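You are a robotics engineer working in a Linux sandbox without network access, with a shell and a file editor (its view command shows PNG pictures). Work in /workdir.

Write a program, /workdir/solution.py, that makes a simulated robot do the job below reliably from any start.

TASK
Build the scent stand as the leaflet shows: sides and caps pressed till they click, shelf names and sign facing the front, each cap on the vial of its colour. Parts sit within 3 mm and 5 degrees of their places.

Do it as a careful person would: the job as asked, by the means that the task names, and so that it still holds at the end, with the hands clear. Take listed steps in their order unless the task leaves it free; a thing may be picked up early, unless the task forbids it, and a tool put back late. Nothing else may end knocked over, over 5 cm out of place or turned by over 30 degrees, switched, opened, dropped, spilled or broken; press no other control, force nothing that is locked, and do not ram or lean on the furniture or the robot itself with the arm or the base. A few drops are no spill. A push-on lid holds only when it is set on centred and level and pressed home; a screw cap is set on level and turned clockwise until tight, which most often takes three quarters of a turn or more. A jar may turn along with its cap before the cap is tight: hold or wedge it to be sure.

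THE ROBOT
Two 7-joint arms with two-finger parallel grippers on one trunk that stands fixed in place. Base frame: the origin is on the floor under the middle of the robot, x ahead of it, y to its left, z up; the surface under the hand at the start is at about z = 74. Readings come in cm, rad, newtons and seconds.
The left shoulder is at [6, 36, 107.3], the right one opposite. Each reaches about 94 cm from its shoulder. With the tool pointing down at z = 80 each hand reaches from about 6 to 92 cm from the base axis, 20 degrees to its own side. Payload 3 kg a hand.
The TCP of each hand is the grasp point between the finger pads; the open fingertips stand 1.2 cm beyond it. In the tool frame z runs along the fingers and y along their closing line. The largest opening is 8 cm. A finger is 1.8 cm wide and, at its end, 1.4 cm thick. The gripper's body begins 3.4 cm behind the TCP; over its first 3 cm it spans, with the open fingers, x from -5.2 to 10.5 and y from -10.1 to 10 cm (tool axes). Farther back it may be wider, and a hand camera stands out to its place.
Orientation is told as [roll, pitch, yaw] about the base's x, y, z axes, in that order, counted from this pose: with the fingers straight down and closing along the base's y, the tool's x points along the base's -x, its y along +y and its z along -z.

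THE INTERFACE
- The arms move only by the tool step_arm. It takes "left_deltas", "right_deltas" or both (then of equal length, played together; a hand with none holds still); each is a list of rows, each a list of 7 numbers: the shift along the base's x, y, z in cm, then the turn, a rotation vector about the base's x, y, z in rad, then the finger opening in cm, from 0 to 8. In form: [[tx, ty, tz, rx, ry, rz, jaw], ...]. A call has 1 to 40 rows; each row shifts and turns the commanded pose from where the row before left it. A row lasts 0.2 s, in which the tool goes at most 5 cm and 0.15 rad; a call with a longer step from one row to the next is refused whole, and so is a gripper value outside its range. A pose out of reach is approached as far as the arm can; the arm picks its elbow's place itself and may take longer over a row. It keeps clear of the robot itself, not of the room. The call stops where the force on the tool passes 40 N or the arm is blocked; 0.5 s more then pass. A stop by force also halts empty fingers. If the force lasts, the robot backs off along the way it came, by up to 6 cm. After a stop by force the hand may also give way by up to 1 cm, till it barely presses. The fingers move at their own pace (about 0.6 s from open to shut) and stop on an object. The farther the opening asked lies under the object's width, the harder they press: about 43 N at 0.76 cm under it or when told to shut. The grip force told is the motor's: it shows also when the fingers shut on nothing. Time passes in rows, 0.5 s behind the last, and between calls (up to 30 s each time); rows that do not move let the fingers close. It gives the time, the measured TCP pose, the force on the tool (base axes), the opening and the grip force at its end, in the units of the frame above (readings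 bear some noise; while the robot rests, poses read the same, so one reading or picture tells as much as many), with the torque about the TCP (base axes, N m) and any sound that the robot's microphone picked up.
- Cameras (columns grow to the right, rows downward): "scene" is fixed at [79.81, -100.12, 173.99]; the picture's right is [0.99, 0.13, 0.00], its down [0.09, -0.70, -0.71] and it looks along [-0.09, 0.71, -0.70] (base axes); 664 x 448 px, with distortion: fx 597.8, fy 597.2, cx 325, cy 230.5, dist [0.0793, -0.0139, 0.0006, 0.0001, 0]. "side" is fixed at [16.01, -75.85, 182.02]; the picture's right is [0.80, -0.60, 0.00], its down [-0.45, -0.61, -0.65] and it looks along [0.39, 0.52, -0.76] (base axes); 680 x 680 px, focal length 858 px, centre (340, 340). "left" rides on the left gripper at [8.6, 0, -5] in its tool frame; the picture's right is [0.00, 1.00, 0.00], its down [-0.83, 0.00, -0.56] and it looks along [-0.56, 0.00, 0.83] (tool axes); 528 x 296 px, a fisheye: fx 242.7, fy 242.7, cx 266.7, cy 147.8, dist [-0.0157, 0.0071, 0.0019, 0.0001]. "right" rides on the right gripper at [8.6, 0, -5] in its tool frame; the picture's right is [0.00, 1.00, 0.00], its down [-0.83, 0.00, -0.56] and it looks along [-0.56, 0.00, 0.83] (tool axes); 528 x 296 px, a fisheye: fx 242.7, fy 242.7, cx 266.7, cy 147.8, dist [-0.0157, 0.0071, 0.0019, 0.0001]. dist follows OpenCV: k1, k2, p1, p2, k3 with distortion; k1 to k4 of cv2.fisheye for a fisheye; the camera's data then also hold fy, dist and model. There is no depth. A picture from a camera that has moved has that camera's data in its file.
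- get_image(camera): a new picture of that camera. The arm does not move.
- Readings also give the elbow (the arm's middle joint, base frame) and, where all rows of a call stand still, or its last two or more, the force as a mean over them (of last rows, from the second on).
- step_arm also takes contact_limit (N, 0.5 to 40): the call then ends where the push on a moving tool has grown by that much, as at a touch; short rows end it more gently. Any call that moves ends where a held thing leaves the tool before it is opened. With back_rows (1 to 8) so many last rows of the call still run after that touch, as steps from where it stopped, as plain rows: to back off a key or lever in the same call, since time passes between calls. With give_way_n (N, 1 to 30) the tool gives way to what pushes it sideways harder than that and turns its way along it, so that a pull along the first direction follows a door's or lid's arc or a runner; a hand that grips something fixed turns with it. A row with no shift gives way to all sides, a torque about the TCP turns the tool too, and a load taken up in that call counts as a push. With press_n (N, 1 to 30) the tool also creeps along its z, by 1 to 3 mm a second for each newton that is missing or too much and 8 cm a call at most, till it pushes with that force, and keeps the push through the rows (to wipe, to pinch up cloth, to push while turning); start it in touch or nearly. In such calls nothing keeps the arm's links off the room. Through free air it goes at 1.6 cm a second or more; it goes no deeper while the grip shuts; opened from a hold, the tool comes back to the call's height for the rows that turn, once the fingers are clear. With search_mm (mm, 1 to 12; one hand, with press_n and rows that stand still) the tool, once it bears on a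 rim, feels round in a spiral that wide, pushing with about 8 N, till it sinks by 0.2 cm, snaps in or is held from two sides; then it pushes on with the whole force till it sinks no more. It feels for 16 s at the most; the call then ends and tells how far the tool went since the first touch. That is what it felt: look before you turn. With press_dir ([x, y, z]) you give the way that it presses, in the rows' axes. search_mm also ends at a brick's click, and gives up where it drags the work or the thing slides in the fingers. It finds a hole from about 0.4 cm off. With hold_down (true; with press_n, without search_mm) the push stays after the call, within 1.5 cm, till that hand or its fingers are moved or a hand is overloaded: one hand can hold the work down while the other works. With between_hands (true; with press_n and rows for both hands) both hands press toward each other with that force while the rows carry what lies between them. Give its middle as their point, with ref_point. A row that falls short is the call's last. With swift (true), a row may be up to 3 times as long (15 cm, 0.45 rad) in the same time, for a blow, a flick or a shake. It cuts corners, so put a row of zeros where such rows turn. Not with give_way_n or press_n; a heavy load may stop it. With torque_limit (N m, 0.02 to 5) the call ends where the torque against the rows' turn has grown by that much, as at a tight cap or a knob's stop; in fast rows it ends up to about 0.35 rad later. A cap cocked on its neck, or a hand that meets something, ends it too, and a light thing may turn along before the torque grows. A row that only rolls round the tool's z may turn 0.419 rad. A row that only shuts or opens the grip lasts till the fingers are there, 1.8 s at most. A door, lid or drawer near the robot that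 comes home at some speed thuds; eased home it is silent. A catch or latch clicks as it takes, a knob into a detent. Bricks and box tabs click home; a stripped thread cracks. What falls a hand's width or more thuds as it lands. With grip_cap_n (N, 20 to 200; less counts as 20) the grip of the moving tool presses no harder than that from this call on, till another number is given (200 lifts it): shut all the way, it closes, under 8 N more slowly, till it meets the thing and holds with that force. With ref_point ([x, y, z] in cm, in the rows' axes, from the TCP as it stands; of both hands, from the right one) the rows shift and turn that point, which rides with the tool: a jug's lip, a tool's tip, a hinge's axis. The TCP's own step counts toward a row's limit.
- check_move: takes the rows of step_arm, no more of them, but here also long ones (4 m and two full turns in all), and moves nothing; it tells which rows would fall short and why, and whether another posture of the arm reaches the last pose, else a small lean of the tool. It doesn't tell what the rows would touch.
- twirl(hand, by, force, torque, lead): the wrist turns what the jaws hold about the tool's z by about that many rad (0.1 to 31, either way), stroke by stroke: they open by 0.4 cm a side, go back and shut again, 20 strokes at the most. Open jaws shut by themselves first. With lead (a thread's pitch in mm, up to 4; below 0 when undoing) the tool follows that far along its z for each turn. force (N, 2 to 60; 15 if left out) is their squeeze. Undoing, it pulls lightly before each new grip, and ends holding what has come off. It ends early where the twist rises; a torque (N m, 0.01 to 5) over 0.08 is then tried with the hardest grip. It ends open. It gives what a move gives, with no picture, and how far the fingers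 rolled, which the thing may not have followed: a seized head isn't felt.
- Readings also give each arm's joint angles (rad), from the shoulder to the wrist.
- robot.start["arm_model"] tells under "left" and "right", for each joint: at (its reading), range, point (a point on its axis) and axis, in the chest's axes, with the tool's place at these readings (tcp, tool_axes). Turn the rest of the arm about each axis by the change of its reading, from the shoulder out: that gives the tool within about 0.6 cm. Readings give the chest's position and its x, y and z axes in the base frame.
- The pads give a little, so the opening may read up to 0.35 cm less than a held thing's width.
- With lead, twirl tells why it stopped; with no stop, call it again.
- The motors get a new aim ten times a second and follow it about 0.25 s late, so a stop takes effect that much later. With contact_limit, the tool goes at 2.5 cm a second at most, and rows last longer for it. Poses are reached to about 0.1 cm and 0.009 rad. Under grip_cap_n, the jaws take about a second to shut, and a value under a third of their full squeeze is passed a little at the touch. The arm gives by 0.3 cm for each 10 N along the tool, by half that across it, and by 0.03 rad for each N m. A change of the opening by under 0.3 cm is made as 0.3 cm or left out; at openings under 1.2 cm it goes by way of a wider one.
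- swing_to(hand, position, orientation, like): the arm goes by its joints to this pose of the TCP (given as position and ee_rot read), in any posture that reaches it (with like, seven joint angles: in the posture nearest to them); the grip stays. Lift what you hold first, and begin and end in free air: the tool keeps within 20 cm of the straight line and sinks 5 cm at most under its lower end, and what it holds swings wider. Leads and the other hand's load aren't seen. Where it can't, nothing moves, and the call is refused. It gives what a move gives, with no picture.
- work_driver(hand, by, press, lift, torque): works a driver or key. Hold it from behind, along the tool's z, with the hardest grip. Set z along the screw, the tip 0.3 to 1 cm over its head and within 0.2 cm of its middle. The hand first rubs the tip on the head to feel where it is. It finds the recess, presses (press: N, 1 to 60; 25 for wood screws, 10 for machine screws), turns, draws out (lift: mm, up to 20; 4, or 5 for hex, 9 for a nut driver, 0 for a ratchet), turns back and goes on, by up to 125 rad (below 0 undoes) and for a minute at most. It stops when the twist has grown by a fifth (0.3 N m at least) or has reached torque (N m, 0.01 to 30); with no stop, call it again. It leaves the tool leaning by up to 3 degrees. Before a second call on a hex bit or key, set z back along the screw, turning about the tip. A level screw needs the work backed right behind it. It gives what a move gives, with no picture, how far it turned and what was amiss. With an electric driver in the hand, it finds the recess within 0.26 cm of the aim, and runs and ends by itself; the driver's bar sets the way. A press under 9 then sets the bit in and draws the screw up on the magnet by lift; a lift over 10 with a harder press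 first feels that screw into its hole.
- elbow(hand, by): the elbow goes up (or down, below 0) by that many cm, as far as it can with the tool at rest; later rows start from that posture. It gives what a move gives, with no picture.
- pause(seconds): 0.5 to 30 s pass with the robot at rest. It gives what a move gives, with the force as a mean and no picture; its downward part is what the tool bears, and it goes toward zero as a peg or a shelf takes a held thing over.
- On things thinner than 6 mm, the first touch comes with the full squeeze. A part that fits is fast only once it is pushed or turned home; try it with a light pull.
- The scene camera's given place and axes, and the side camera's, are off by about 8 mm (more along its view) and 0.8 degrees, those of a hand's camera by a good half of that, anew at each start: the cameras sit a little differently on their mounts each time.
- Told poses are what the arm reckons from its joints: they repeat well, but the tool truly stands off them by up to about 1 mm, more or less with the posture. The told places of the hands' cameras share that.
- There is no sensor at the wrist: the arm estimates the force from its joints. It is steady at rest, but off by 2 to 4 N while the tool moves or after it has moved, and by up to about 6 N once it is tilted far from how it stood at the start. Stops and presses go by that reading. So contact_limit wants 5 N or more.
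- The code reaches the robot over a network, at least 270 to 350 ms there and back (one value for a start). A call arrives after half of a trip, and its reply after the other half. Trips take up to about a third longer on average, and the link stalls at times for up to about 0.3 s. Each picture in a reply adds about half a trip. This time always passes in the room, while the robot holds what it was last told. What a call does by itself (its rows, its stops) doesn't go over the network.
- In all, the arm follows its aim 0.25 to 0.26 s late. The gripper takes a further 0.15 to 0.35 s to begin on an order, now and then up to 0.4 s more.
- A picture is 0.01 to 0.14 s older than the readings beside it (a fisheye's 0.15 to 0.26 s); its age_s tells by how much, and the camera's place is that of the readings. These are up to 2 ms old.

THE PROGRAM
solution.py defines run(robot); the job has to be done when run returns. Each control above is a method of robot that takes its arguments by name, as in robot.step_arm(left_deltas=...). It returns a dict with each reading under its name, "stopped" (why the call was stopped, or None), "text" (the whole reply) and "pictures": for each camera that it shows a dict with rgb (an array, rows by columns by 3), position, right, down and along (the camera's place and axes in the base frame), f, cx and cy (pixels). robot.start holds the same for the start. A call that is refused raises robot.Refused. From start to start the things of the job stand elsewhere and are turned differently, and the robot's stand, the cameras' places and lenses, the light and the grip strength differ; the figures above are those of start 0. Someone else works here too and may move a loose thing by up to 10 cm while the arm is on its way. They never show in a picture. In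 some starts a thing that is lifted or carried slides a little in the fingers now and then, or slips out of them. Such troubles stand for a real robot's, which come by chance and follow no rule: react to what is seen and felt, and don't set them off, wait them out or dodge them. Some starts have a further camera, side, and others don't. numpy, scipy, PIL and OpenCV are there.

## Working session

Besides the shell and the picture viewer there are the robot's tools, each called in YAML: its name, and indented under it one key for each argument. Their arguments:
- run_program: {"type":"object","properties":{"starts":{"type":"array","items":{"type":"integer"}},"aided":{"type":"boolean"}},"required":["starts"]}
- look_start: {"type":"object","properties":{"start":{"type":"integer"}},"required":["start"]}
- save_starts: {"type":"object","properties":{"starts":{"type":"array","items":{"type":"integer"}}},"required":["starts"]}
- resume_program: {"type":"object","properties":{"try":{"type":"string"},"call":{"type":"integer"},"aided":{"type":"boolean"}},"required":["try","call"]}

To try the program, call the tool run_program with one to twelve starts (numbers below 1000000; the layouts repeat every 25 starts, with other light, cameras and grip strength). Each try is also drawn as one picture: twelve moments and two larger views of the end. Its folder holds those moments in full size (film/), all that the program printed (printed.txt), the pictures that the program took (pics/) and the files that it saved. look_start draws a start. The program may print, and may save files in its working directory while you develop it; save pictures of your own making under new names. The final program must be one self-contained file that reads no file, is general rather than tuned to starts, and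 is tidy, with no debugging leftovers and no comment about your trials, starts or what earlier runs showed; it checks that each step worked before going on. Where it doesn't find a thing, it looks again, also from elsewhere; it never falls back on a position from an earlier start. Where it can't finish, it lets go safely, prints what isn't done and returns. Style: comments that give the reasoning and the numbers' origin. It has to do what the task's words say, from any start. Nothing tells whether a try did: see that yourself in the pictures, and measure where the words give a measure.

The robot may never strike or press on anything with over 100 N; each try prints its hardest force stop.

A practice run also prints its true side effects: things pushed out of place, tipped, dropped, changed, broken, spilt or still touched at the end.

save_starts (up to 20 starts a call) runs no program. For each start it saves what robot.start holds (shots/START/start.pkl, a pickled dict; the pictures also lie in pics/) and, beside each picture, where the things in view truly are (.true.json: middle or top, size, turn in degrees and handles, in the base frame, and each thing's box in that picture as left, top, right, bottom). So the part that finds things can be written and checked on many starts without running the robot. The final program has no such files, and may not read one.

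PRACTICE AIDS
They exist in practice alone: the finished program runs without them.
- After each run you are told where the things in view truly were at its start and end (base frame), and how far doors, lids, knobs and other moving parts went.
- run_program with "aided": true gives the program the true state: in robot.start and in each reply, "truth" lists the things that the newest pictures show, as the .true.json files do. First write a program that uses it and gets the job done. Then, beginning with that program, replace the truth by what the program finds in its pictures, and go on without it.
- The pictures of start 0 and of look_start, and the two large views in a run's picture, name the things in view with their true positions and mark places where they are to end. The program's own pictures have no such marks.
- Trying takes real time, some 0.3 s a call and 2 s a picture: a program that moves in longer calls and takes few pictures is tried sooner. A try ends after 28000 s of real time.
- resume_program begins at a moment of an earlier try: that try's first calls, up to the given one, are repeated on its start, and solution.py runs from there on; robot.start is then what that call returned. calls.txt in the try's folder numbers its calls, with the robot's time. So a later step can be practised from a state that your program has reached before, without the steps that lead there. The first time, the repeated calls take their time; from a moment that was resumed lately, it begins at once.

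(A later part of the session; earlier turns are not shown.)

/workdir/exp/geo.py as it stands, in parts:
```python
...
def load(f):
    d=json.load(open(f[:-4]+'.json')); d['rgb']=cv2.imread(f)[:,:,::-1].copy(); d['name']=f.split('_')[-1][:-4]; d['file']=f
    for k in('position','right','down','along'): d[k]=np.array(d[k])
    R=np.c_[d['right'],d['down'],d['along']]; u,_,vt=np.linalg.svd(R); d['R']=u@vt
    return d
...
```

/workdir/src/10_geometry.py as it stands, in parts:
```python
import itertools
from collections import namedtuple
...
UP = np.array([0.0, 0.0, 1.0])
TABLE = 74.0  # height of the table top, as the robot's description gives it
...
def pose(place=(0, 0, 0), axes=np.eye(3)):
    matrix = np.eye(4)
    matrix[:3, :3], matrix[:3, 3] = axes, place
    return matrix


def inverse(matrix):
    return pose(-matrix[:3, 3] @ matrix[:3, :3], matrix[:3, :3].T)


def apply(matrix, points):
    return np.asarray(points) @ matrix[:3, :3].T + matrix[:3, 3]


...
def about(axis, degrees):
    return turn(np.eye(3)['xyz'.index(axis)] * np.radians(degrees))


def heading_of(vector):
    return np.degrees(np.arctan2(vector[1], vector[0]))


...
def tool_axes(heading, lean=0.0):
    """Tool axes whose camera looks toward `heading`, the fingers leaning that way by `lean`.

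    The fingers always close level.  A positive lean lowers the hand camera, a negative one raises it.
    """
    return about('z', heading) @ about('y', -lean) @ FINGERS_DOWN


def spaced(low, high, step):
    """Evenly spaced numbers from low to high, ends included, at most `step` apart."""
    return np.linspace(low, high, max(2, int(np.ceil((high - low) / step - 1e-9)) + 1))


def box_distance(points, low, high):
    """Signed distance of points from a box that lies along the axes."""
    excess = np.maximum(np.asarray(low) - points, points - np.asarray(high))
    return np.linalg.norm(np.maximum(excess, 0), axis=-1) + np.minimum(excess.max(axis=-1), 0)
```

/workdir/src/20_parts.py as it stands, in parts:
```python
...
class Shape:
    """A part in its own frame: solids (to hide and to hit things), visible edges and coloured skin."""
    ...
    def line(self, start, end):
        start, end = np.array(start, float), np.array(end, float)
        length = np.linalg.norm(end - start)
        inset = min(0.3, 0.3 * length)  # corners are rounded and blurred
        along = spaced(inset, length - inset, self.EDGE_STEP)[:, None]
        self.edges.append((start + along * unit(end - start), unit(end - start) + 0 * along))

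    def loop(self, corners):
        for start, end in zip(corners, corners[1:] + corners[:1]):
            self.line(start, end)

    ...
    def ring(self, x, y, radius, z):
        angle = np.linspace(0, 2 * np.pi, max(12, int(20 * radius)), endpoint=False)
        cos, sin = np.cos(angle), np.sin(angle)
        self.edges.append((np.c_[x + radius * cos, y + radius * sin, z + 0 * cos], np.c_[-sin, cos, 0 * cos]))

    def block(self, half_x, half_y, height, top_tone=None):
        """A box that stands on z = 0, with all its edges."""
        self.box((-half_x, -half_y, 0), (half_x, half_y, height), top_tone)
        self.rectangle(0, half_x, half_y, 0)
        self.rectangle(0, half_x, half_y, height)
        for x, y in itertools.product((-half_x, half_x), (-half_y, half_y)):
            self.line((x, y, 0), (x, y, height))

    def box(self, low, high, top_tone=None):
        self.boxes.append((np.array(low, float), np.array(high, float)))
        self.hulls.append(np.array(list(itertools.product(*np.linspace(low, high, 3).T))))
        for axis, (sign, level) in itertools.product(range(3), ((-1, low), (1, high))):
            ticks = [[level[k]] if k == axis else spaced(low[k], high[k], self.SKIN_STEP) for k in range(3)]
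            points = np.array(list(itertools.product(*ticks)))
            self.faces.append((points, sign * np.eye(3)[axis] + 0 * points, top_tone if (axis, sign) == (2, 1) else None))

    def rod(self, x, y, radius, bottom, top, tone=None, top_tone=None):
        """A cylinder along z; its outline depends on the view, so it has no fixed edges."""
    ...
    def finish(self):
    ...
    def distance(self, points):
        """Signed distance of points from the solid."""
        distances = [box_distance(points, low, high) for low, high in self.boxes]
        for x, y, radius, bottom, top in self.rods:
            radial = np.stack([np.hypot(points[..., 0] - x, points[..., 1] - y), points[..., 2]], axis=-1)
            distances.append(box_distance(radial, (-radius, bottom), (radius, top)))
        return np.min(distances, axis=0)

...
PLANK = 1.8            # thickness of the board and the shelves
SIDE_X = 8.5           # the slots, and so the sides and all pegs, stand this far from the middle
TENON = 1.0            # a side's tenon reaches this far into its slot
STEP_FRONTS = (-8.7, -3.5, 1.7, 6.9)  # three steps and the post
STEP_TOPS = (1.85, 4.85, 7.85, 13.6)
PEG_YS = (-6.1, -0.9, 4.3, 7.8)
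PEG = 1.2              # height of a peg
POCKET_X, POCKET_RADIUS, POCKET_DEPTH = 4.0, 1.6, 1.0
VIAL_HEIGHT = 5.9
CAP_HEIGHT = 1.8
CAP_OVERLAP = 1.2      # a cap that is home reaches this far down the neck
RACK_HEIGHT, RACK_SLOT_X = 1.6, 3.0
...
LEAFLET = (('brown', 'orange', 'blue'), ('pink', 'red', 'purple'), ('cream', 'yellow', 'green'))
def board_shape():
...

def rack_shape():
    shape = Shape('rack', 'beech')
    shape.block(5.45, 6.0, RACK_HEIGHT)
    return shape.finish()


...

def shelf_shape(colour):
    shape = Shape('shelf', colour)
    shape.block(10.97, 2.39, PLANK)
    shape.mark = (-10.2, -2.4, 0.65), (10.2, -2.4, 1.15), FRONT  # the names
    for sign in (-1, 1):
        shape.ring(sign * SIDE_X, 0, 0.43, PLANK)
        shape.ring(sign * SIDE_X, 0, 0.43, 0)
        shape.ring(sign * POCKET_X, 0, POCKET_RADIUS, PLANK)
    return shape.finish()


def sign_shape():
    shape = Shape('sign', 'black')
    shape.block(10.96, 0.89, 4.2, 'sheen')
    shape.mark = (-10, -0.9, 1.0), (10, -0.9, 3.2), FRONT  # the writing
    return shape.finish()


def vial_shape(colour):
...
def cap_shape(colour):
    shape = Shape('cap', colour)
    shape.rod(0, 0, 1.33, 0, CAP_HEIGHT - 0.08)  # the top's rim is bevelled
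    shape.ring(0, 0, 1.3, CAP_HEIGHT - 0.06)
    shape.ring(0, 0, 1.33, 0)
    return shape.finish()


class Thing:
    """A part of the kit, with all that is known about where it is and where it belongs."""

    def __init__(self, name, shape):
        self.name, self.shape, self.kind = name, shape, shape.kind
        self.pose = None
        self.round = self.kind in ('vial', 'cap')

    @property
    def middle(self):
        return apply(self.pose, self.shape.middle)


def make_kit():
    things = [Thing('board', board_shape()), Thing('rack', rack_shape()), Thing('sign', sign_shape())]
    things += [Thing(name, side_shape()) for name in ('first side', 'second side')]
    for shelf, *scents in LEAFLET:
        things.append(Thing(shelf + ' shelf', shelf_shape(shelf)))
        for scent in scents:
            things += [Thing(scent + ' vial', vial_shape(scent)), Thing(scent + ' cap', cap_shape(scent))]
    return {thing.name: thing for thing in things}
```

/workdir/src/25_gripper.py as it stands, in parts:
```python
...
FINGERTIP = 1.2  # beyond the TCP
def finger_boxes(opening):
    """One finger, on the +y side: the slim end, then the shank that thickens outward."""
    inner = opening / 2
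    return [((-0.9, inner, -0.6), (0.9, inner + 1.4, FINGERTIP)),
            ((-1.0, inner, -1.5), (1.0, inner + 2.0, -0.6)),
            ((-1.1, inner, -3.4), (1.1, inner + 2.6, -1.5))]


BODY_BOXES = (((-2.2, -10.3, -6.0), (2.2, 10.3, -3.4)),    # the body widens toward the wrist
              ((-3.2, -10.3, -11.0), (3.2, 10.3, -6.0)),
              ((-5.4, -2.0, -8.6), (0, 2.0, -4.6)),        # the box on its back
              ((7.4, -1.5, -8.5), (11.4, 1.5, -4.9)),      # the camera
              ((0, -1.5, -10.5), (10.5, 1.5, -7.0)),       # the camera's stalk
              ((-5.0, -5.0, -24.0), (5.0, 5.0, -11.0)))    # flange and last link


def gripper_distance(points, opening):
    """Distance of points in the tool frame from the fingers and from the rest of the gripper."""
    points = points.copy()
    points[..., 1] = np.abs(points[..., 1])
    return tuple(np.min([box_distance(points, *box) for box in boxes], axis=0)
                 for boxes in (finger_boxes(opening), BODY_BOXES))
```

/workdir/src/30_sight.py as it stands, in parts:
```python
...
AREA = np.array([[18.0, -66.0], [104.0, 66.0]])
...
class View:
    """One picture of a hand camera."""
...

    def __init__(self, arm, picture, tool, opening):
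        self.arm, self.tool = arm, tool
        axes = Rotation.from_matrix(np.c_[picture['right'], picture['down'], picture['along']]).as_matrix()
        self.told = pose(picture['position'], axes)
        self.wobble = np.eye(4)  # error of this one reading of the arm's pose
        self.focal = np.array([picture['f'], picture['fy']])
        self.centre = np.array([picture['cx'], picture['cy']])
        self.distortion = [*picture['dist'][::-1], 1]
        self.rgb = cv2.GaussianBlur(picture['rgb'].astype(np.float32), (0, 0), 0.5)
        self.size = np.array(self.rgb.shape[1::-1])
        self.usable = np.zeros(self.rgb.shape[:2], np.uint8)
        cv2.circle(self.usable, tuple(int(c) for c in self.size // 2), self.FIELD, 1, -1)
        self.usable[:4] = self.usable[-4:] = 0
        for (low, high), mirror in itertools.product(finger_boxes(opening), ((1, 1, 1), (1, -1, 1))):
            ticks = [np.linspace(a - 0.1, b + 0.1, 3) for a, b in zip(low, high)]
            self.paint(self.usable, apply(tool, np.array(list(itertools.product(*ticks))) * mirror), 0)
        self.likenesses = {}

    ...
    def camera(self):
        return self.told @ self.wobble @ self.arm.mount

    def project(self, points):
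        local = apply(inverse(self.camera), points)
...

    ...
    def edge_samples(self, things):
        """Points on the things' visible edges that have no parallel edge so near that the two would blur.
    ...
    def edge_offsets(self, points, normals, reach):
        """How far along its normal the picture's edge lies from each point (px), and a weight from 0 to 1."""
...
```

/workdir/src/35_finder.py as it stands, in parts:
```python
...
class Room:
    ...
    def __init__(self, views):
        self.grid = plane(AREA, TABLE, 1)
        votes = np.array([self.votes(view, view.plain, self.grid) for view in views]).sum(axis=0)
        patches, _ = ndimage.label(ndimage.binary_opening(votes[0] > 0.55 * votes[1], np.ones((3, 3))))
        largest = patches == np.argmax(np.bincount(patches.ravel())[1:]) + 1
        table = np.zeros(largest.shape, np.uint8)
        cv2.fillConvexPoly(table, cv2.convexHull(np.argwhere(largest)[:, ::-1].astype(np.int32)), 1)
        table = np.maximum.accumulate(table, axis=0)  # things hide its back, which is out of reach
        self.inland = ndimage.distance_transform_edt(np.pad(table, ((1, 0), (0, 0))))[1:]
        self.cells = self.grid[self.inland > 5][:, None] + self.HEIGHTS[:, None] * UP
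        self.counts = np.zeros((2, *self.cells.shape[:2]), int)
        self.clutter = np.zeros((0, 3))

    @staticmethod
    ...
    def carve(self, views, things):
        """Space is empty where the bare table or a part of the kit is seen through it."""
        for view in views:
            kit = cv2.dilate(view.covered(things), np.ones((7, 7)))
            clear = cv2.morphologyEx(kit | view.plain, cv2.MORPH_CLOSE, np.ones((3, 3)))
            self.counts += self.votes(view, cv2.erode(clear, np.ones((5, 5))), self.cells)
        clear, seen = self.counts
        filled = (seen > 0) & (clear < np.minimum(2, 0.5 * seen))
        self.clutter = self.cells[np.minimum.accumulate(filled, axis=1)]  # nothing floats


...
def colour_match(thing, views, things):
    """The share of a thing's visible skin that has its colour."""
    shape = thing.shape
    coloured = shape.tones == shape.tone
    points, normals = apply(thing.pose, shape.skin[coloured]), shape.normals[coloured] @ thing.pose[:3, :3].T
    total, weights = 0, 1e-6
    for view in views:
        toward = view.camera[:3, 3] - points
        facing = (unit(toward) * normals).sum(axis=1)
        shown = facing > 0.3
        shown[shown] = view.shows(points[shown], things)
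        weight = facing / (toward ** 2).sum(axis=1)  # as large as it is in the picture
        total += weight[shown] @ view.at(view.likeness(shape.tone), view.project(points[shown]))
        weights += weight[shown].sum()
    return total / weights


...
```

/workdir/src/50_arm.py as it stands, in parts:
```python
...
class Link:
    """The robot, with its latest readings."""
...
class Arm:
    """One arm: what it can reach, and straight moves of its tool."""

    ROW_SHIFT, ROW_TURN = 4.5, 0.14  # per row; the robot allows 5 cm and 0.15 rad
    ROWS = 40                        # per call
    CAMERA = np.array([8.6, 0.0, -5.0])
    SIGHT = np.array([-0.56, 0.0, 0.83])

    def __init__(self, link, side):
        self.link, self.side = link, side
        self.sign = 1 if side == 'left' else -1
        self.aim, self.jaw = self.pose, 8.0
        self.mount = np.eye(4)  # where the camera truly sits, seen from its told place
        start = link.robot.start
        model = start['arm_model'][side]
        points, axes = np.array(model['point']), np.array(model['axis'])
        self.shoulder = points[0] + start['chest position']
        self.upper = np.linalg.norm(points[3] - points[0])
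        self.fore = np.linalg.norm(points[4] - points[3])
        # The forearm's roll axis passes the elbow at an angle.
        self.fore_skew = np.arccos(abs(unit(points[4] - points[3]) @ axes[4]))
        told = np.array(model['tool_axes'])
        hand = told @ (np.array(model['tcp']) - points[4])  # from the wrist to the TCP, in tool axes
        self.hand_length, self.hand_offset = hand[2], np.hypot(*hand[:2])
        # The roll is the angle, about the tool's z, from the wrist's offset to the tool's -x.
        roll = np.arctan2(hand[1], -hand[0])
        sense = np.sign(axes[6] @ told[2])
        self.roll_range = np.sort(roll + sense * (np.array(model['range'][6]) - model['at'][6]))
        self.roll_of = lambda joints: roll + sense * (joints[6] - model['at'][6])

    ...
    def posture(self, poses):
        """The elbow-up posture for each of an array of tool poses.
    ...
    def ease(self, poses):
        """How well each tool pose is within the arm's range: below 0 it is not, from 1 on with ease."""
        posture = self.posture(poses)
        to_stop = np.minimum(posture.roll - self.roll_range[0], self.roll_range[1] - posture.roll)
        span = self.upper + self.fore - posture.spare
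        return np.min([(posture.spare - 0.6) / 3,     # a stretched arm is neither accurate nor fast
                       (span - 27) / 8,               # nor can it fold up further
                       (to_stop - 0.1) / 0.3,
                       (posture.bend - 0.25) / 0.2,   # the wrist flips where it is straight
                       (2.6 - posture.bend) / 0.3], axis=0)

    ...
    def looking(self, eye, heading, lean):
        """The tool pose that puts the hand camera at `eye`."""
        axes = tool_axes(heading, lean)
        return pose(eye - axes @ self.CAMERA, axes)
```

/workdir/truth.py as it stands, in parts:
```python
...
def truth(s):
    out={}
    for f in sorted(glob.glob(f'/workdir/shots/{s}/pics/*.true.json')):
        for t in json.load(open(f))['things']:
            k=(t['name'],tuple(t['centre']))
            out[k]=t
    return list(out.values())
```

```bash
cd /workdir; python - <<'E'
s=open('src/20_parts.py').read()
a=s.index('def rack_shape'); b=s.index('def shelf_shape')
s=s[:a]+'''def add_side(shape, x=0.0, z=0.0):
    """A stepped side with its shoulder at height z."""
    profile = [(STEP_FRONTS[0], z)]
    for front, back, height, peg_y in zip(STEP_FRONTS, STEP_FRONTS[1:] + (8.7,), STEP_TOPS, PEG_YS):
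        top = z + height
        shape.box((x - 0.6, front, z), (x + 0.6, back, top))
        shape.rod(x, peg_y, 0.37, top, top + PEG)
        shape.ring(x, peg_y, 0.37, top + PEG)
        profile += [(front, top), (back, top)]
    profile.append((8.7, z))
    shape.box((x - 0.6, -4, z - TENON), (x + 0.6, 4, z))
    for face in (x - 0.6, x + 0.6):
        shape.loop([(face, *corner) for corner in profile + [(4, z), (4, z - TENON), (-4, z - TENON), (-4, z)]])
    for corner in profile:
        shape.line((x - 0.6, *corner), (x + 0.6, *corner))


def side_shape():
    shape = Shape('side', 'beech')
    add_side(shape)
    return shape.finish()


def rack_shape(loaded=False):
    shape = Shape('rack', 'beech')
    shape.block(5.45, 6.0, RACK_HEIGHT)
    for x in (-RACK_SLOT_X, RACK_SLOT_X) if loaded else ():
        add_side(shape, x, RACK_HEIGHT)
    return shape.finish()


'''+s[b:]
a=s.index('class Thing')
s=s[:a]+'''class Thing:
    """A part of the kit, with all that is known about where it is and where it belongs.

    It belongs at `seat`, in the frame of the first of its `bearers`, and slides into that by `depth`.
    """

    def __init__(self, name, shape, bearers=(), seat=(0, 0, 0), depth=0.0):
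        self.name, self.shape, self.kind = name, shape, shape.kind
        self.bearers, self.seat, self.depth = list(bearers), pose(seat), depth
        self.round = not shape.boxes
        self.clicks = self.kind in ('side', 'cap')
        self.pose = None
        self.mounted = False

    @property
    def middle(self):
        return apply(self.pose, self.shape.middle)

    @property
    def home(self):
        bearer = self.bearers[0]
        return (bearer.pose if bearer.mounted else bearer.home) @ self.seat

    def at(self, other_pose):
        """A stand-in for this thing at another pose, to plan with."""
        twin = copy.copy(self)
        twin.pose = other_pose
        return twin


def make_kit():
    """The board, and the other parts in the order of the leaflet's steps."""
    board = Thing('board', board_shape())
    board.mounted = True
    sides = [Thing(f'{hand} side', side_shape(), [board], (x, 0, PLANK), TENON)
             for hand, x in (('left', -SIDE_X), ('right', SIDE_X))]
    shelves, vials, caps = [], [], []
    for (colour, *scents), y, z in zip(LEAFLET, PEG_YS, STEP_TOPS):
        shelves.append(Thing(f'{colour} shelf', shelf_shape(colour), [board] + sides, (0, y, PLANK + z), PEG))
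        for scent, x in zip(scents, (-POCKET_X, POCKET_X)):
            vials.append(Thing(f'{scent} vial', vial_shape(scent), shelves[-1:], (x, 0, PLANK - POCKET_DEPTH), POCKET_DEPTH))
            caps.append(Thing(f'{scent} cap', cap_shape(scent), vials[-1:], (0, 0, VIAL_HEIGHT - CAP_OVERLAP), CAP_OVERLAP))
    sign = Thing('sign', sign_shape(), [board] + sides, (0, PEG_YS[-1], PLANK + STEP_TOPS[-1]), PEG)
    return board, sides + shelves + [sign] + vials + caps


'''
open('src/20_parts.py','w').write(s)
s=open('src/10_geometry.py').read().replace('import itertools','import copy\nimport itertools'); open('src/10_geometry.py','w').write(s)
s=open('src/25_gripper.py').read()
s=s[:s.index('def gripper_distance')]+'''def surface(boxes, step):
    """Points on the faces of boxes."""
    points = []
    for low, high in boxes:
        grid = np.array(list(itertools.product(*(spaced(a, b, step) for a, b in zip(low, high)))))
        points.append(grid[box_distance(grid, low, high) > -1e-6])
    return np.vstack(points)


def finger_points(opening):
    points = surface(finger_boxes(opening), 0.7)
    return np.vstack([points, points * (1, -1, 1)])


BODY_POINTS = np.vstack([surface(BODY_BOXES[:-1], 1.1), surface(BODY_BOXES[-1:], 2.5)])


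'''
s=s.replace("""              ((-5.0, -5.0, -24.0), (5.0, 5.0, -11.0)))    # flange and last link""","""              ((-4.6, -4.6, -24.0), (4.6, 4.6, -11.0)))    # flange and last link""")
open('src/25_gripper.py','w').write(s)
s=open('src/30_sight.py').read()
s=s.replace('''    def __init__(self, arm, picture, tool, opening):
        self.arm, self.tool = arm, tool
        axes = Rotation.from_matrix(np.c_[picture['right'], picture['down'], picture['along']]).as_matrix()
        self.told = pose(picture['position'], axes)
''','''    def __init__(self, arm, picture, tool, opening):
        self.arm, self.tool = arm, tool
''').replace("return self.told @ self.wobble @ self.arm.mount","return self.tool @ self.arm.told_mount @ self.arm.mount @ self.wobble")
open('src/30_sight.py','w').write(s)
s=open('src/35_finder.py').read()
s=s.replace("weight = facing / (toward ** 2).sum(axis=1)  # as large as it is in the picture","# Each point counts by its size in the picture; tops count most, as they have the best light.\n        weight = facing / (toward ** 2).sum(axis=1) * (1 + 3 * np.maximum(normals[:, 2], 0))")
s=s.replace("        self.clutter = np.zeros((0, 3))\n","        self.clutter = self.grid[..., 2].copy()  # height of what is not of the kit\n")
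s=s.replace("        self.clutter = self.cells[np.minimum.accumulate(filled, axis=1)]  # nothing floats","        filled = np.minimum.accumulate(filled, axis=1)  # nothing floats\n        self.clutter[self.inland > 5] = TABLE + (filled * self.HEIGHTS).max(axis=1)")
open('src/35_finder.py','w').write(s)
s=open('src/50_arm.py').read()
s=s.replace('''        self.mount = np.eye(4)  # where the camera truly sits, seen from its told place
        start = link.robot.start
''','''        start = link.robot.start
        picture = start['pictures'][side]
        axes = Rotation.from_matrix(np.c_[picture['right'], picture['down'], picture['along']]).as_matrix()
        self.told_mount = inverse(self.pose) @ pose(picture['position'], axes)
        self.mount = np.eye(4)  # where the camera truly sits, seen from its told place
''').replace('''    CAMERA = np.array([8.6, 0.0, -5.0])
    SIGHT = np.array([-0.56, 0.0, 0.83])
''','').replace("axes @ self.CAMERA","axes @ self.told_mount[:3, 3]")
open('src/50_arm.py','w').write(s)
E
cat > src/60_planner.py <<'E'
# ---------------------------------------------------------------------------
# Planning: which hand takes a part how, and the way there
# ---------------------------------------------------------------------------

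class Relief:
    """The height of the highest thing over each spot.  What clears it can also come straight down."""

    STEP = 0.2

    def __init__(self, room, things):
        size = np.round((AREA[1] - AREA[0]) / self.STEP).astype(int) + 1
        heights = np.zeros(size, np.float32)
        solids = [apply(thing.pose, corners) for thing in things for corners in thing.shape.hulls]
        for solid in sorted(solids, key=lambda solid: solid[:, 2].max()):
            outline = np.round((solid[:, :2] - AREA[0]) / self.STEP).astype(np.int32)[:, ::-1]
            cv2.fillConvexPoly(heights, cv2.convexHull(outline), float(solid[:, 2].max()))
        clutter = cv2.resize(np.float32(room.clutter), tuple(size[::-1]), interpolation=cv2.INTER_NEAREST)
        self.grown = {0: np.maximum(heights, clutter * (clutter > TABLE))}

    def shortfall(self, points, margin):
        """How far each set of points must rise to keep `margin` beside things and half of it above them."""
        if margin not in self.grown:
            width = 2 * int(np.ceil(margin / self.STEP - 0.3)) + 1
            disc = cv2.getStructuringElement(cv2.MORPH_ELLIPSE, (width, width))
            self.grown[margin] = cv2.dilate(self.grown[0], disc) + margin / 2
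        heights = self.grown[margin]
        cells = np.clip(((points[..., :2] - AREA[0]) / self.STEP + 0.5).astype(int), 0, np.array(heights.shape) - 1)
        return (heights[cells[..., 0], cells[..., 1]] - points[..., 2]).max(axis=-1)

    def room_for(self, points, margins):
        """For each set of points, the share of the margins that it keeps."""
        kept = np.ones(len(points), bool)
        share = np.zeros(len(points))
        for margin in margins:
            kept[kept] = self.shortfall(points[kept], margin) < 0
            share += kept / len(margins)
        return share


def carried(tools, points):
    """Points of the tool frame, for each of an array of tool poses."""
    return np.float32(points) @ np.float32(tools[:, :3, :3]).transpose(0, 2, 1) + np.float32(tools[:, None, :3, 3])


# The tool's pose in the part's frame; the opening to come in with; the part's width there; and
# how good a grip it is, 0 being the best.
Grip = namedtuple('Grip', 'tool opening width flaw')
Plan = namedtuple('Plan', 'score arm grip pick place')


def grip(point, back, heading, lean, opening, width, flaw):
    """A grip with `point` of the part on the fingers' middle line, `back` beyond the TCP."""
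    axes = tool_axes(heading, lean)
    return Grip(pose(point - back * axes[:, 2], axes), opening, width, flaw)


def grips_for(thing):
    all_round = np.arange(-180, 180, 5)
    if thing.kind == 'side':  # over the tenon, so that the press does not tip it, and near its weight's middle
        return [grip((0, y, z), 0, heading, lean, 3.2, 1.2, abs(y - 2.7) / 10)
                for y, z in ((2.7, 6.7), (3.3, 6.7), (0.5, 3.6)) for heading in (90, -90) for lean in all_round]
    if thing.kind == 'shelf':
        # One finger in each pocket: that holds the long shelf level, and needs no room beside it.
        # The fingers' lowest corner stays 0.12 above the pockets' floors.
        floor = PLANK - POCKET_DEPTH + 0.12
        return [grip((0, 0, floor + 0.45 + 0.9 * np.sin(np.radians(abs(lean)))), FINGERTIP - 0.45, heading, lean,
                     2 * POCKET_X - 1.5, 2 * (POCKET_X - POCKET_RADIUS), (lean / 25) ** 2)
                for heading in (90, -90) for lean in range(-16, 17, 4)]
    if thing.kind == 'sign':
        return [grip((0, 0, 2.6), 0, heading, lean, 3.8, 1.8, 0) for heading in (0, 180) for lean in all_round]
    if thing.kind == 'vial':
        return [grip((0, 0, z), back, 0, lean, 4.6, 3.0, 0.15 * (z + back - 3.2))
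                for z, back in ((3.0, 0.2), (3.3, 0.3), (3.5, 0.5)) for lean in all_round]
    return [grip((0, 0, CAP_HEIGHT / 2), back, 0, lean, 4.4, 2.7, 0.5 * (back - 0.45))
            for back in (0.45, 0.6, 0.75, 0.9) for lean in all_round]


class Planner:
    FINGER_MARGINS = (0.15, 0.35, 0.55)     # the fingers' shape is known well,
    BODY_MARGINS = (0.2, 0.4, 0.8, 1.2, 1.8)  # the body's less so
    TRAVEL_MARGIN = 3.0
    STEEPEST = 56  # degrees from the vertical; beyond it the gripper's body meets the table

    def __init__(self, arms, room):
        self.arms, self.room = arms, room

    def stances(self, thing, others, grips, release):
        """For each arm and grip, the best tool pose on the thing and its score; below 0 there is none."""
        spins = np.array([pose(axes=about('z', spin)) for spin in (range(0, 360, 15) if thing.round else [0])])
        tools = thing.pose @ spins @ np.array([grip.tool for grip in grips])[:, None]
        tilt = np.degrees(np.arccos(np.clip(-tools[..., 2, 2], -1, 1)))
        eases = np.array([np.minimum(arm.ease(tools), arm.ease(tools + pose(5 * UP, np.zeros((3, 3))))) for arm in self.arms])
        worth = (tilt < self.STEEPEST) & (np.abs(tools[..., 2, 1]) < 0.13 + 0.5 * (not thing.round)) & (eases.max(axis=0) > 0)
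        room = np.full(worth.shape, -1.0)
        if worth.any():
            opening = grips[0].width + 1.0 if release else grips[0].opening
            fingers, body = carried(tools[worth], finger_points(opening)), carried(tools[worth], BODY_POINTS)
            share = np.minimum(Relief(self.room, others).room_for(fingers, self.FINGER_MARGINS),
                               Relief(self.room, others + [thing]).room_for(body, self.BODY_MARGINS))
            off_table = (fingers[..., 2].min(axis=1) > TABLE + 0.12) & (body[..., 2].min(axis=1) > TABLE + 0.3)
            room[worth] = np.where(off_table & (share > 0), share, -1)
        scores = np.minimum(np.minimum(eases, 1), room)
        merit = np.where(scores > 0, scores + 0.1 * np.minimum(eases, 2) + 0.1 * room - 0.3 * (tilt / 60) ** 2, -1)
        best = merit.argmax(axis=2)
        arm_index, grip_index = np.indices(best.shape)
        return tools[grip_index, best], scores[arm_index, grip_index, best], merit[arm_index, grip_index, best]

    def plan(self, thing, goal, others):
        """The best way to bring a thing to a goal in one grip, or None."""
        grips = grips_for(thing)
        picks, pick_scores, pick_merits = self.stances(thing, others, grips, False)
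        places, place_scores, place_merits = self.stances(thing.at(goal), others, grips, True)
        scores = np.minimum(pick_scores, place_scores)
        merits = np.where(scores > 0, scores + pick_merits + place_merits - [2 * grip.flaw for grip in grips], -np.inf)
        best = np.unravel_index(merits.argmax(), merits.shape)
        if scores[best] <= 0:
            return None
        return Plan(scores[best], self.arms[best[0]], grips[best[1]], picks[best], places[best])


E
cat > exp/lib.py <<'E'
"""scratch: loads the src files as one namespace"""
import glob, pickle, sys, time
sys.path.insert(0,'/workdir')
for _f in sorted(glob.glob('/workdir/src/*.py')): exec(compile(open(_f).read(),_f,'exec'))
from truth import truth
class FakeRobot:
    class Refused(Exception): pass
    def __init__(s,n): s.start=pickle.load(open(f'/workdir/shots/{n%25}/start.pkl','rb'))
def save(f,im): cv2.imwrite(f,np.ascontiguousarray(np.clip(im,0,255).astype(np.uint8)[:,:,::-1]))
def fake_arms(s):
    link=Link(FakeRobot(s)); return {k:Arm(link,k) for k in('left','right')}
def load_survey(s,run='005'):
    arms=fake_arms(s); raw=pickle.load(open(glob.glob(f'/workdir/runs/{run}_start{s}/views.pkl')[0],'rb'))
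    return arms,[View(arms[side],p,T,o) for side,p,T,o in raw]
def kit_dict():
    b,parts=make_kit(); return {t.name:t for t in [b,Thing('rack',rack_shape())]+parts}
def true_kit(s):
    kit=kit_dict(); n=0; sides=[]
    for t in truth(s):
        name={'stand board':'board','name board':'sign'}.get(t['name'],t['name']); z=74
        if name=='stepped side': name=('left side','right side')[n]; n+=1; z=75.6; sides.append(t)
        if name in kit: kit[name].pose=pose((*t['centre'][:2],z),about('z',t['yaw']))
    if len(sides)==2: kit['rack'].pose=pose((*np.mean([t['centre'][:2] for t in sides],0),74),about('z',sides[0]['yaw']))
    return kit
def overlay(v,things,scale=2):
    im=cv2.resize(v.rgb*(0.6+0.4*v.usable[...,None]).astype(np.float32),None,fx=scale,fy=scale,interpolation=cv2.INTER_CUBIC)
    P,N,I=v.edge_samples(things)
    if len(P):
        off,w=v.edge_offsets(P,N,2.5)
        for u,o,ww in zip((v.project(P)+.5)*scale-.5,off,w): cv2.circle(im,(int(round(u[0])),int(round(u[1]))),int(scale>1.7),(0,255,0) if abs(o)<1 and ww>.1 else (255,0,255),-1)
    return im
E
cat > exp/t_plan.py <<'E'
from exp.lib import *
class R: clutter=np.full((87,133),74.)
for s in map(int,sys.argv[1:]):
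    arms=fake_arms(s); kit=true_kit(s); P=Planner(list(arms.values()),R); T=[t for t in kit.values() if t.pose is not None]; out=[]; t0=time.time()
    for t in T[2:]:
        p=P.plan(t,t.home,[o for o in T if o is not t])
        if p is None: out.append(t.name[:2]+t.kind[:2]+':NONE')
        elif p.score<.55: out.append('%s%s:%s%.2f'%(t.name[:2],t.kind[:2],p.arm.side[0],p.score))
        t.pose=t.home; t.mounted=True
    b=kit['board'].pose; print(s,b[:2,3],round(heading_of(b[:3,0])),*out,'%.0fs'%(time.time()-t0))
E
python -m exp.t_plan $(seq 0 12) > /tmp/a.txt & python -m exp.t_plan $(seq 13 24) > /tmp/b.txt; wait; cat /tmp/a.txt /tmp/b.txt
```

```text
0 [69.  -7.9] -90 lesi:l0.40 risi:l0.40 pish:NONE crsh:NONE sisi:NONE 4s
1 [70.  -8.7] -88 lesi:l0.40 risi:l0.10 pish:NONE crsh:l0.27 sisi:NONE 4s
2 [67.2 -3. ] 161 lesi:NONE risi:l0.16 pish:NONE sisi:NONE orvi:r0.40 revi:r0.33 4s
3 [71. -3.] -90 lesi:l0.40 risi:l0.33 pish:NONE crsh:l0.40 sisi:NONE 4s
4 [54.4  7.3] -92 lesi:l0.40 risi:l0.40 sisi:NONE 4s
5 [64.2 -6.6] 177 lesi:l0.16 risi:l0.16 pish:r0.45 crsh:NONE sisi:NONE 4s
6 [55.4  7.6] -13 risi:l0.53 sisi:r0.20 4s
7 [61.2 -8.7] -95 lesi:l0.20 risi:l0.11 crsh:NONE sisi:NONE 4s
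8 [69.3 -2.6] -86 lesi:l0.40 risi:l0.39 pish:NONE crsh:NONE sisi:NONE 4s
9 [61.8 -2.2] -93 lesi:l0.20 risi:l0.10 crsh:NONE sisi:NONE 4s
10 [67.  -8.3] -94 lesi:l0.37 pish:r0.32 sisi:NONE 4s
11 [62.2  2.3] -90 lesi:l0.50 crsh:NONE 4s
12 [53.4 -7.6] 12 lesi:l0.46 risi:NONE crsh:l0.20 sisi:r0.40 4s
13 [68.7  1. ] -89 lesi:l0.40 risi:l0.22 pish:NONE crsh:l0.40 sisi:NONE 4s
14 [62.7 -3. ] -92 lesi:l0.52 crsh:l0.20 sisi:NONE 4s
15 [68.3 -2.8] -88 lesi:l0.51 risi:l0.46 pish:NONE crsh:NONE sisi:NONE 4s
16 [61.3  1.5] -85 sisi:NONE 4s
17 [66.8  2.4] -90 lesi:l0.24 pish:NONE crsh:NONE sisi:NONE 4s
18 [61.3 -7.9] -91 lesi:l0.40 risi:r0.44 crsh:NONE sisi:NONE 4s
19 [66.6 -3.9] -89 lesi:l0.20 pish:r0.05 sisi:NONE 4s
20 [57.2  4. ] -4 lesi:l0.21 risi:l0.40 pish:NONE crsh:l0.40 sisi:NONE 4s
21 [56.9  6.8] -8 crsh:l0.40 sisi:NONE 4s
22 [60.5 -8.6] -92 lesi:l0.20 risi:l0.17 crsh:l0.40 sisi:NONE 4s
23 [63.6 -3.1] -85 pish:r0.24 crsh:l0.40 sisi:NONE 4s
24 [62.2  6.9] -82 pish:l0.31 crsh:l0.20 sisi:NONE 4s
```

```bash
cd /workdir; cat > exp/t_plan2.py <<'E'
from exp.lib import *
class R: clutter=np.full((87,133),74.)
def lean(T): return round(float(np.degrees(np.arcsin(T[2,0]*-1))))
for s in map(int,sys.argv[1:]):
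    arms=fake_arms(s); kit=true_kit(s); P=Planner(list(arms.values()),R); T=[t for t in kit.values() if t.pose is not None]; out=[]; t0=time.time()
    print(s,kit['board'].pose[:2,3],round(heading_of(kit['board'].pose[:3,0])),'rack',kit['rack'].pose[:2,3],round(heading_of(kit['rack'].pose[:3,0])))
    for t in T[2:4]:
        O=[o for o in T if o is not t]; G=grips_for(t); a=P.stances(t,O,G,False); b=P.stances(t.at(t.home),O,G,True); sc=np.minimum(a[1],b[1])
        for k,arm in enumerate(arms.values()):
          j=np.argmax(sc[k]); jb=np.argmax(b[1][k])
          print('  ',t.name,arm.side,G[j].tool[1:3,3],lean(G[j].tool),'pick %.2f e%.2f place %.2f e%.2f'%(a[1][k,j],arm.ease(a[0][k,j]),b[1][k,j],arm.ease(b[0][k,j])),'spare %.1f %.1f'%(arm.posture(a[0][k,j]).spare,arm.posture(b[0][k,j]).spare),'| best place %.2f'%b[1][k,jb],lean(G[jb].tool),'best pick %.2f'%a[1][k].max())
        t.pose=t.home; t.mounted=True
E
python -m exp.t_plan2 1 2 5 9 12 20
```

```text
1 [70.  -8.7] -88 rack [78.9  29.85] -81
   left side left [2.7 6.7] 20 pick 0.40 e0.59 place 0.40 e1.18 spare 11.4 10.0 | best place 0.75 -50 best pick 0.40
   left side right [0.5 3.6] 70 pick -3.67 e-3.67 place -1.00 e-0.06 spare -10.4 13.3 | best place 0.59 25 best pick -3.67
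   right side left [2.7 6.7] -40 pick 0.10 e0.19 place 0.59 e0.59 spare 5.0 2.4 | best place 0.72 -50 best pick 0.40
   right side right [0.5 3.6] 75 pick -2.58 e-2.58 place -1.00 e0.85 spare -7.1 20.0 | best place 0.20 -5 best pick -2.58
2 [67.2 -3. ] 161 rack [61.8  33.85] -104
   left side left [2.7 6.7] -5 pick 0.20 e0.38 place -0.34 e-0.34 spare 23.1 -0.4 | best place 0.02 35 best pick 0.40
   left side right [2.7 6.7] 55 pick -2.93 e-2.93 place -2.73 e-2.73 spare -8.2 -7.6 | best place 0.20 -5 best pick -2.92
   right side left [2.7 6.7] -55 pick 0.40 e1.28 place 0.40 e3.74 spare 25.6 15.0 | best place 1.00 35 best pick 0.40
   right side right [0.5 3.6] 50 pick -1.03 e-1.03 place -1.00 e-0.22 spare -2.5 0.9 | best place 1.00 -45 best pick -1.03
5 [64.2 -6.6] 177 rack [71.85 29.3 ] -97
   left side left [0.5 3.6] 30 pick 0.35 e0.35 place 0.60 e1.20 spare 7.8 4.2 | best place 1.00 35 best pick 0.35
   left side right [0.5 3.6] 65 pick -2.96 e-2.96 place -1.89 e-1.89 spare -8.3 -5.1 | best place 0.69 -35 best pick -2.96
   right side left [0.5 3.6] 30 pick 0.36 e0.36 place 0.60 e1.13 spare 7.7 17.2 | best place 1.00 35 best pick 0.36
   right side right [0.5 3.6] 65 pick -1.30 e-1.30 place -1.00 e-0.35 spare -3.3 6.3 | best place 1.00 -45 best pick -1.30
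9 [61.8 -2.2] -93 rack [69.55 35.4 ] -88
   left side left [2.7 6.7] -5 pick 0.20 e1.34 place 0.20 e1.67 spare 16.0 16.1 | best place 0.47 -50 best pick 0.60
   left side right [0.5 3.6] 65 pick -3.52 e-3.52 place -1.00 e-0.52 spare -10.0 14.5 | best place 1.00 -45 best pick -3.52
   right side left [3.3 6.7] -15 pick 0.20 e0.32 place 0.20 e1.75 spare 18.3 9.3 | best place 0.93 -45 best pick 0.20
   right side right [0.5 3.6] 65 pick -1.98 e-1.98 place -1.00 e0.42 spare -5.3 23.6 | best place 0.73 -50 best pick -1.98
12 [53.4 -7.6] 12 rack [73.8  28.55] -121
   left side left [2.7 6.7] -50 pick 0.46 e0.55 place 0.80 e1.82 spare 13.1 6.1 | best place 1.00 -45 best pick 0.46
   left side right [2.7 6.7] 45 pick -4.92 e-4.92 place 0.40 e1.73 spare -14.2 31.1 | best place 1.00 35 best pick -4.92
   right side left [3.3 6.7] -50 pick 0.17 e0.33 place -0.59 e-0.59 spare 14.2 -1.2 | best place 0.70 -35 best pick 0.40
   right side right [2.7 6.7] 45 pick -2.99 e-2.99 place 0.40 e3.08 spare -8.4 16.6 | best place 1.00 35 best pick -2.99
20 [57.2  4. ] -4 rack [66.   39.75] -102
   left side left [2.7 6.7] -55 pick 0.40 e1.08 place 0.40 e3.66 spare 20.6 15.7 | best place 1.00 -45 best pick 0.40
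   left side right [0.5 3.6] 55 pick -5.12 e-5.12 place -1.00 e2.39 spare -14.8 23.3 | best place 1.00 -45 best pick -5.12
   right side left [2.7 6.7] -55 pick 0.40 e1.03 place 0.40 e0.95 spare 21.8 3.4 | best place 1.00 -45 best pick 0.40
   right side right [0.5 3.6] 55 pick -3.26 e-3.26 place -1.00 e2.63 spare -9.2 12.0 | best place 1.00 35 best pick -3.26
```

```bash
cd /workdir; sed -i 's/(posture.bend - 0.25) \/ 0.2,  /(posture.bend - 0.12) \/ 0.2,  /' src/50_arm.py; python - <<'E'
from exp.lib import *
sh=side_shape(); B=surface(BODY_BOXES,.3); B=B[np.abs(B[:,1])<.4]
leans=range(-55,56,10)
print(' '*14,*['%4d'%l for l in leans])
for h in (90,-90):
  for y,z in((0.4,3.8),(0.4,4.1),(-2.5,3.9),(2.6,6.7),(2.6,7.0),(3.3,7.0),(2.5,6),(7.8,12.4)):
    row=[]
    for l in leans:
        T=pose((0,y,z),tool_axes(h,l)); P=apply(T,B); row.append(min(sh.distance(P+k*UP).min() for k in (0,1,2,3,5)))
    print('%4d %4.1f %4.1f'%(h,y,z),*['%4.1f'%r if r>0.05 else '   .' for r in row])
E
```

```text
                -55  -45  -35  -25  -15   -5    5   15   25   35   45   55
  90  0.4  3.8    .    .    .    .    .    .    .  0.1  0.7  0.5    .    .
  90  0.4  4.1    .    .    .    .    .    .    .  0.1  0.8  0.8  0.1    .
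  90 -2.5  3.9    .    .    .    .    .  0.2  1.0  1.7  2.0  2.1  1.7  1.0
  90  2.6  6.7    .    .    .    .    .    .    .  0.3  1.3  1.9  0.3    .
  90  2.6  7.0    .    .    .    .    .    .    .  0.3  1.3  2.2  0.6    .
  90  3.3  7.0    .    .    .    .    .    .    .    .  0.6  1.8  0.6    .
  90  2.5  6.0    .    .    .    .    .    .    .  0.4  1.3  1.4    .    .
  90  7.8 12.4  1.7  1.5  1.2  1.1  1.0  1.0  1.0  1.0  1.1  1.2  1.5  1.0
 -90  0.4  3.8    .    .  0.5    .    .    .    .    .    .    .    .    .
 -90  0.4  4.1    .  0.1  0.5    .    .    .    .    .    .    .    .    .
 -90 -2.5  3.9  0.7  1.7  2.1  1.1    .    .    .    .    .    .    .    .
 -90  2.6  6.7  0.7  1.5  1.0    .    .    .    .    .    .    .    .    .
 -90  2.6  7.0  0.8  1.8  1.3    .    .    .    .    .    .    .    .    .
 -90  3.3  7.0  0.4  1.6  0.9    .  0.5    .    .    .    .    .    .    .
 -90  2.5  6.0  0.3  0.8  0.5    .    .    .    .    .    .    .    .    .
 -90  7.8 12.4  1.7  1.5  1.2  1.1  1.0  1.0  1.0  1.0  1.1  1.2  1.5  1.7
```

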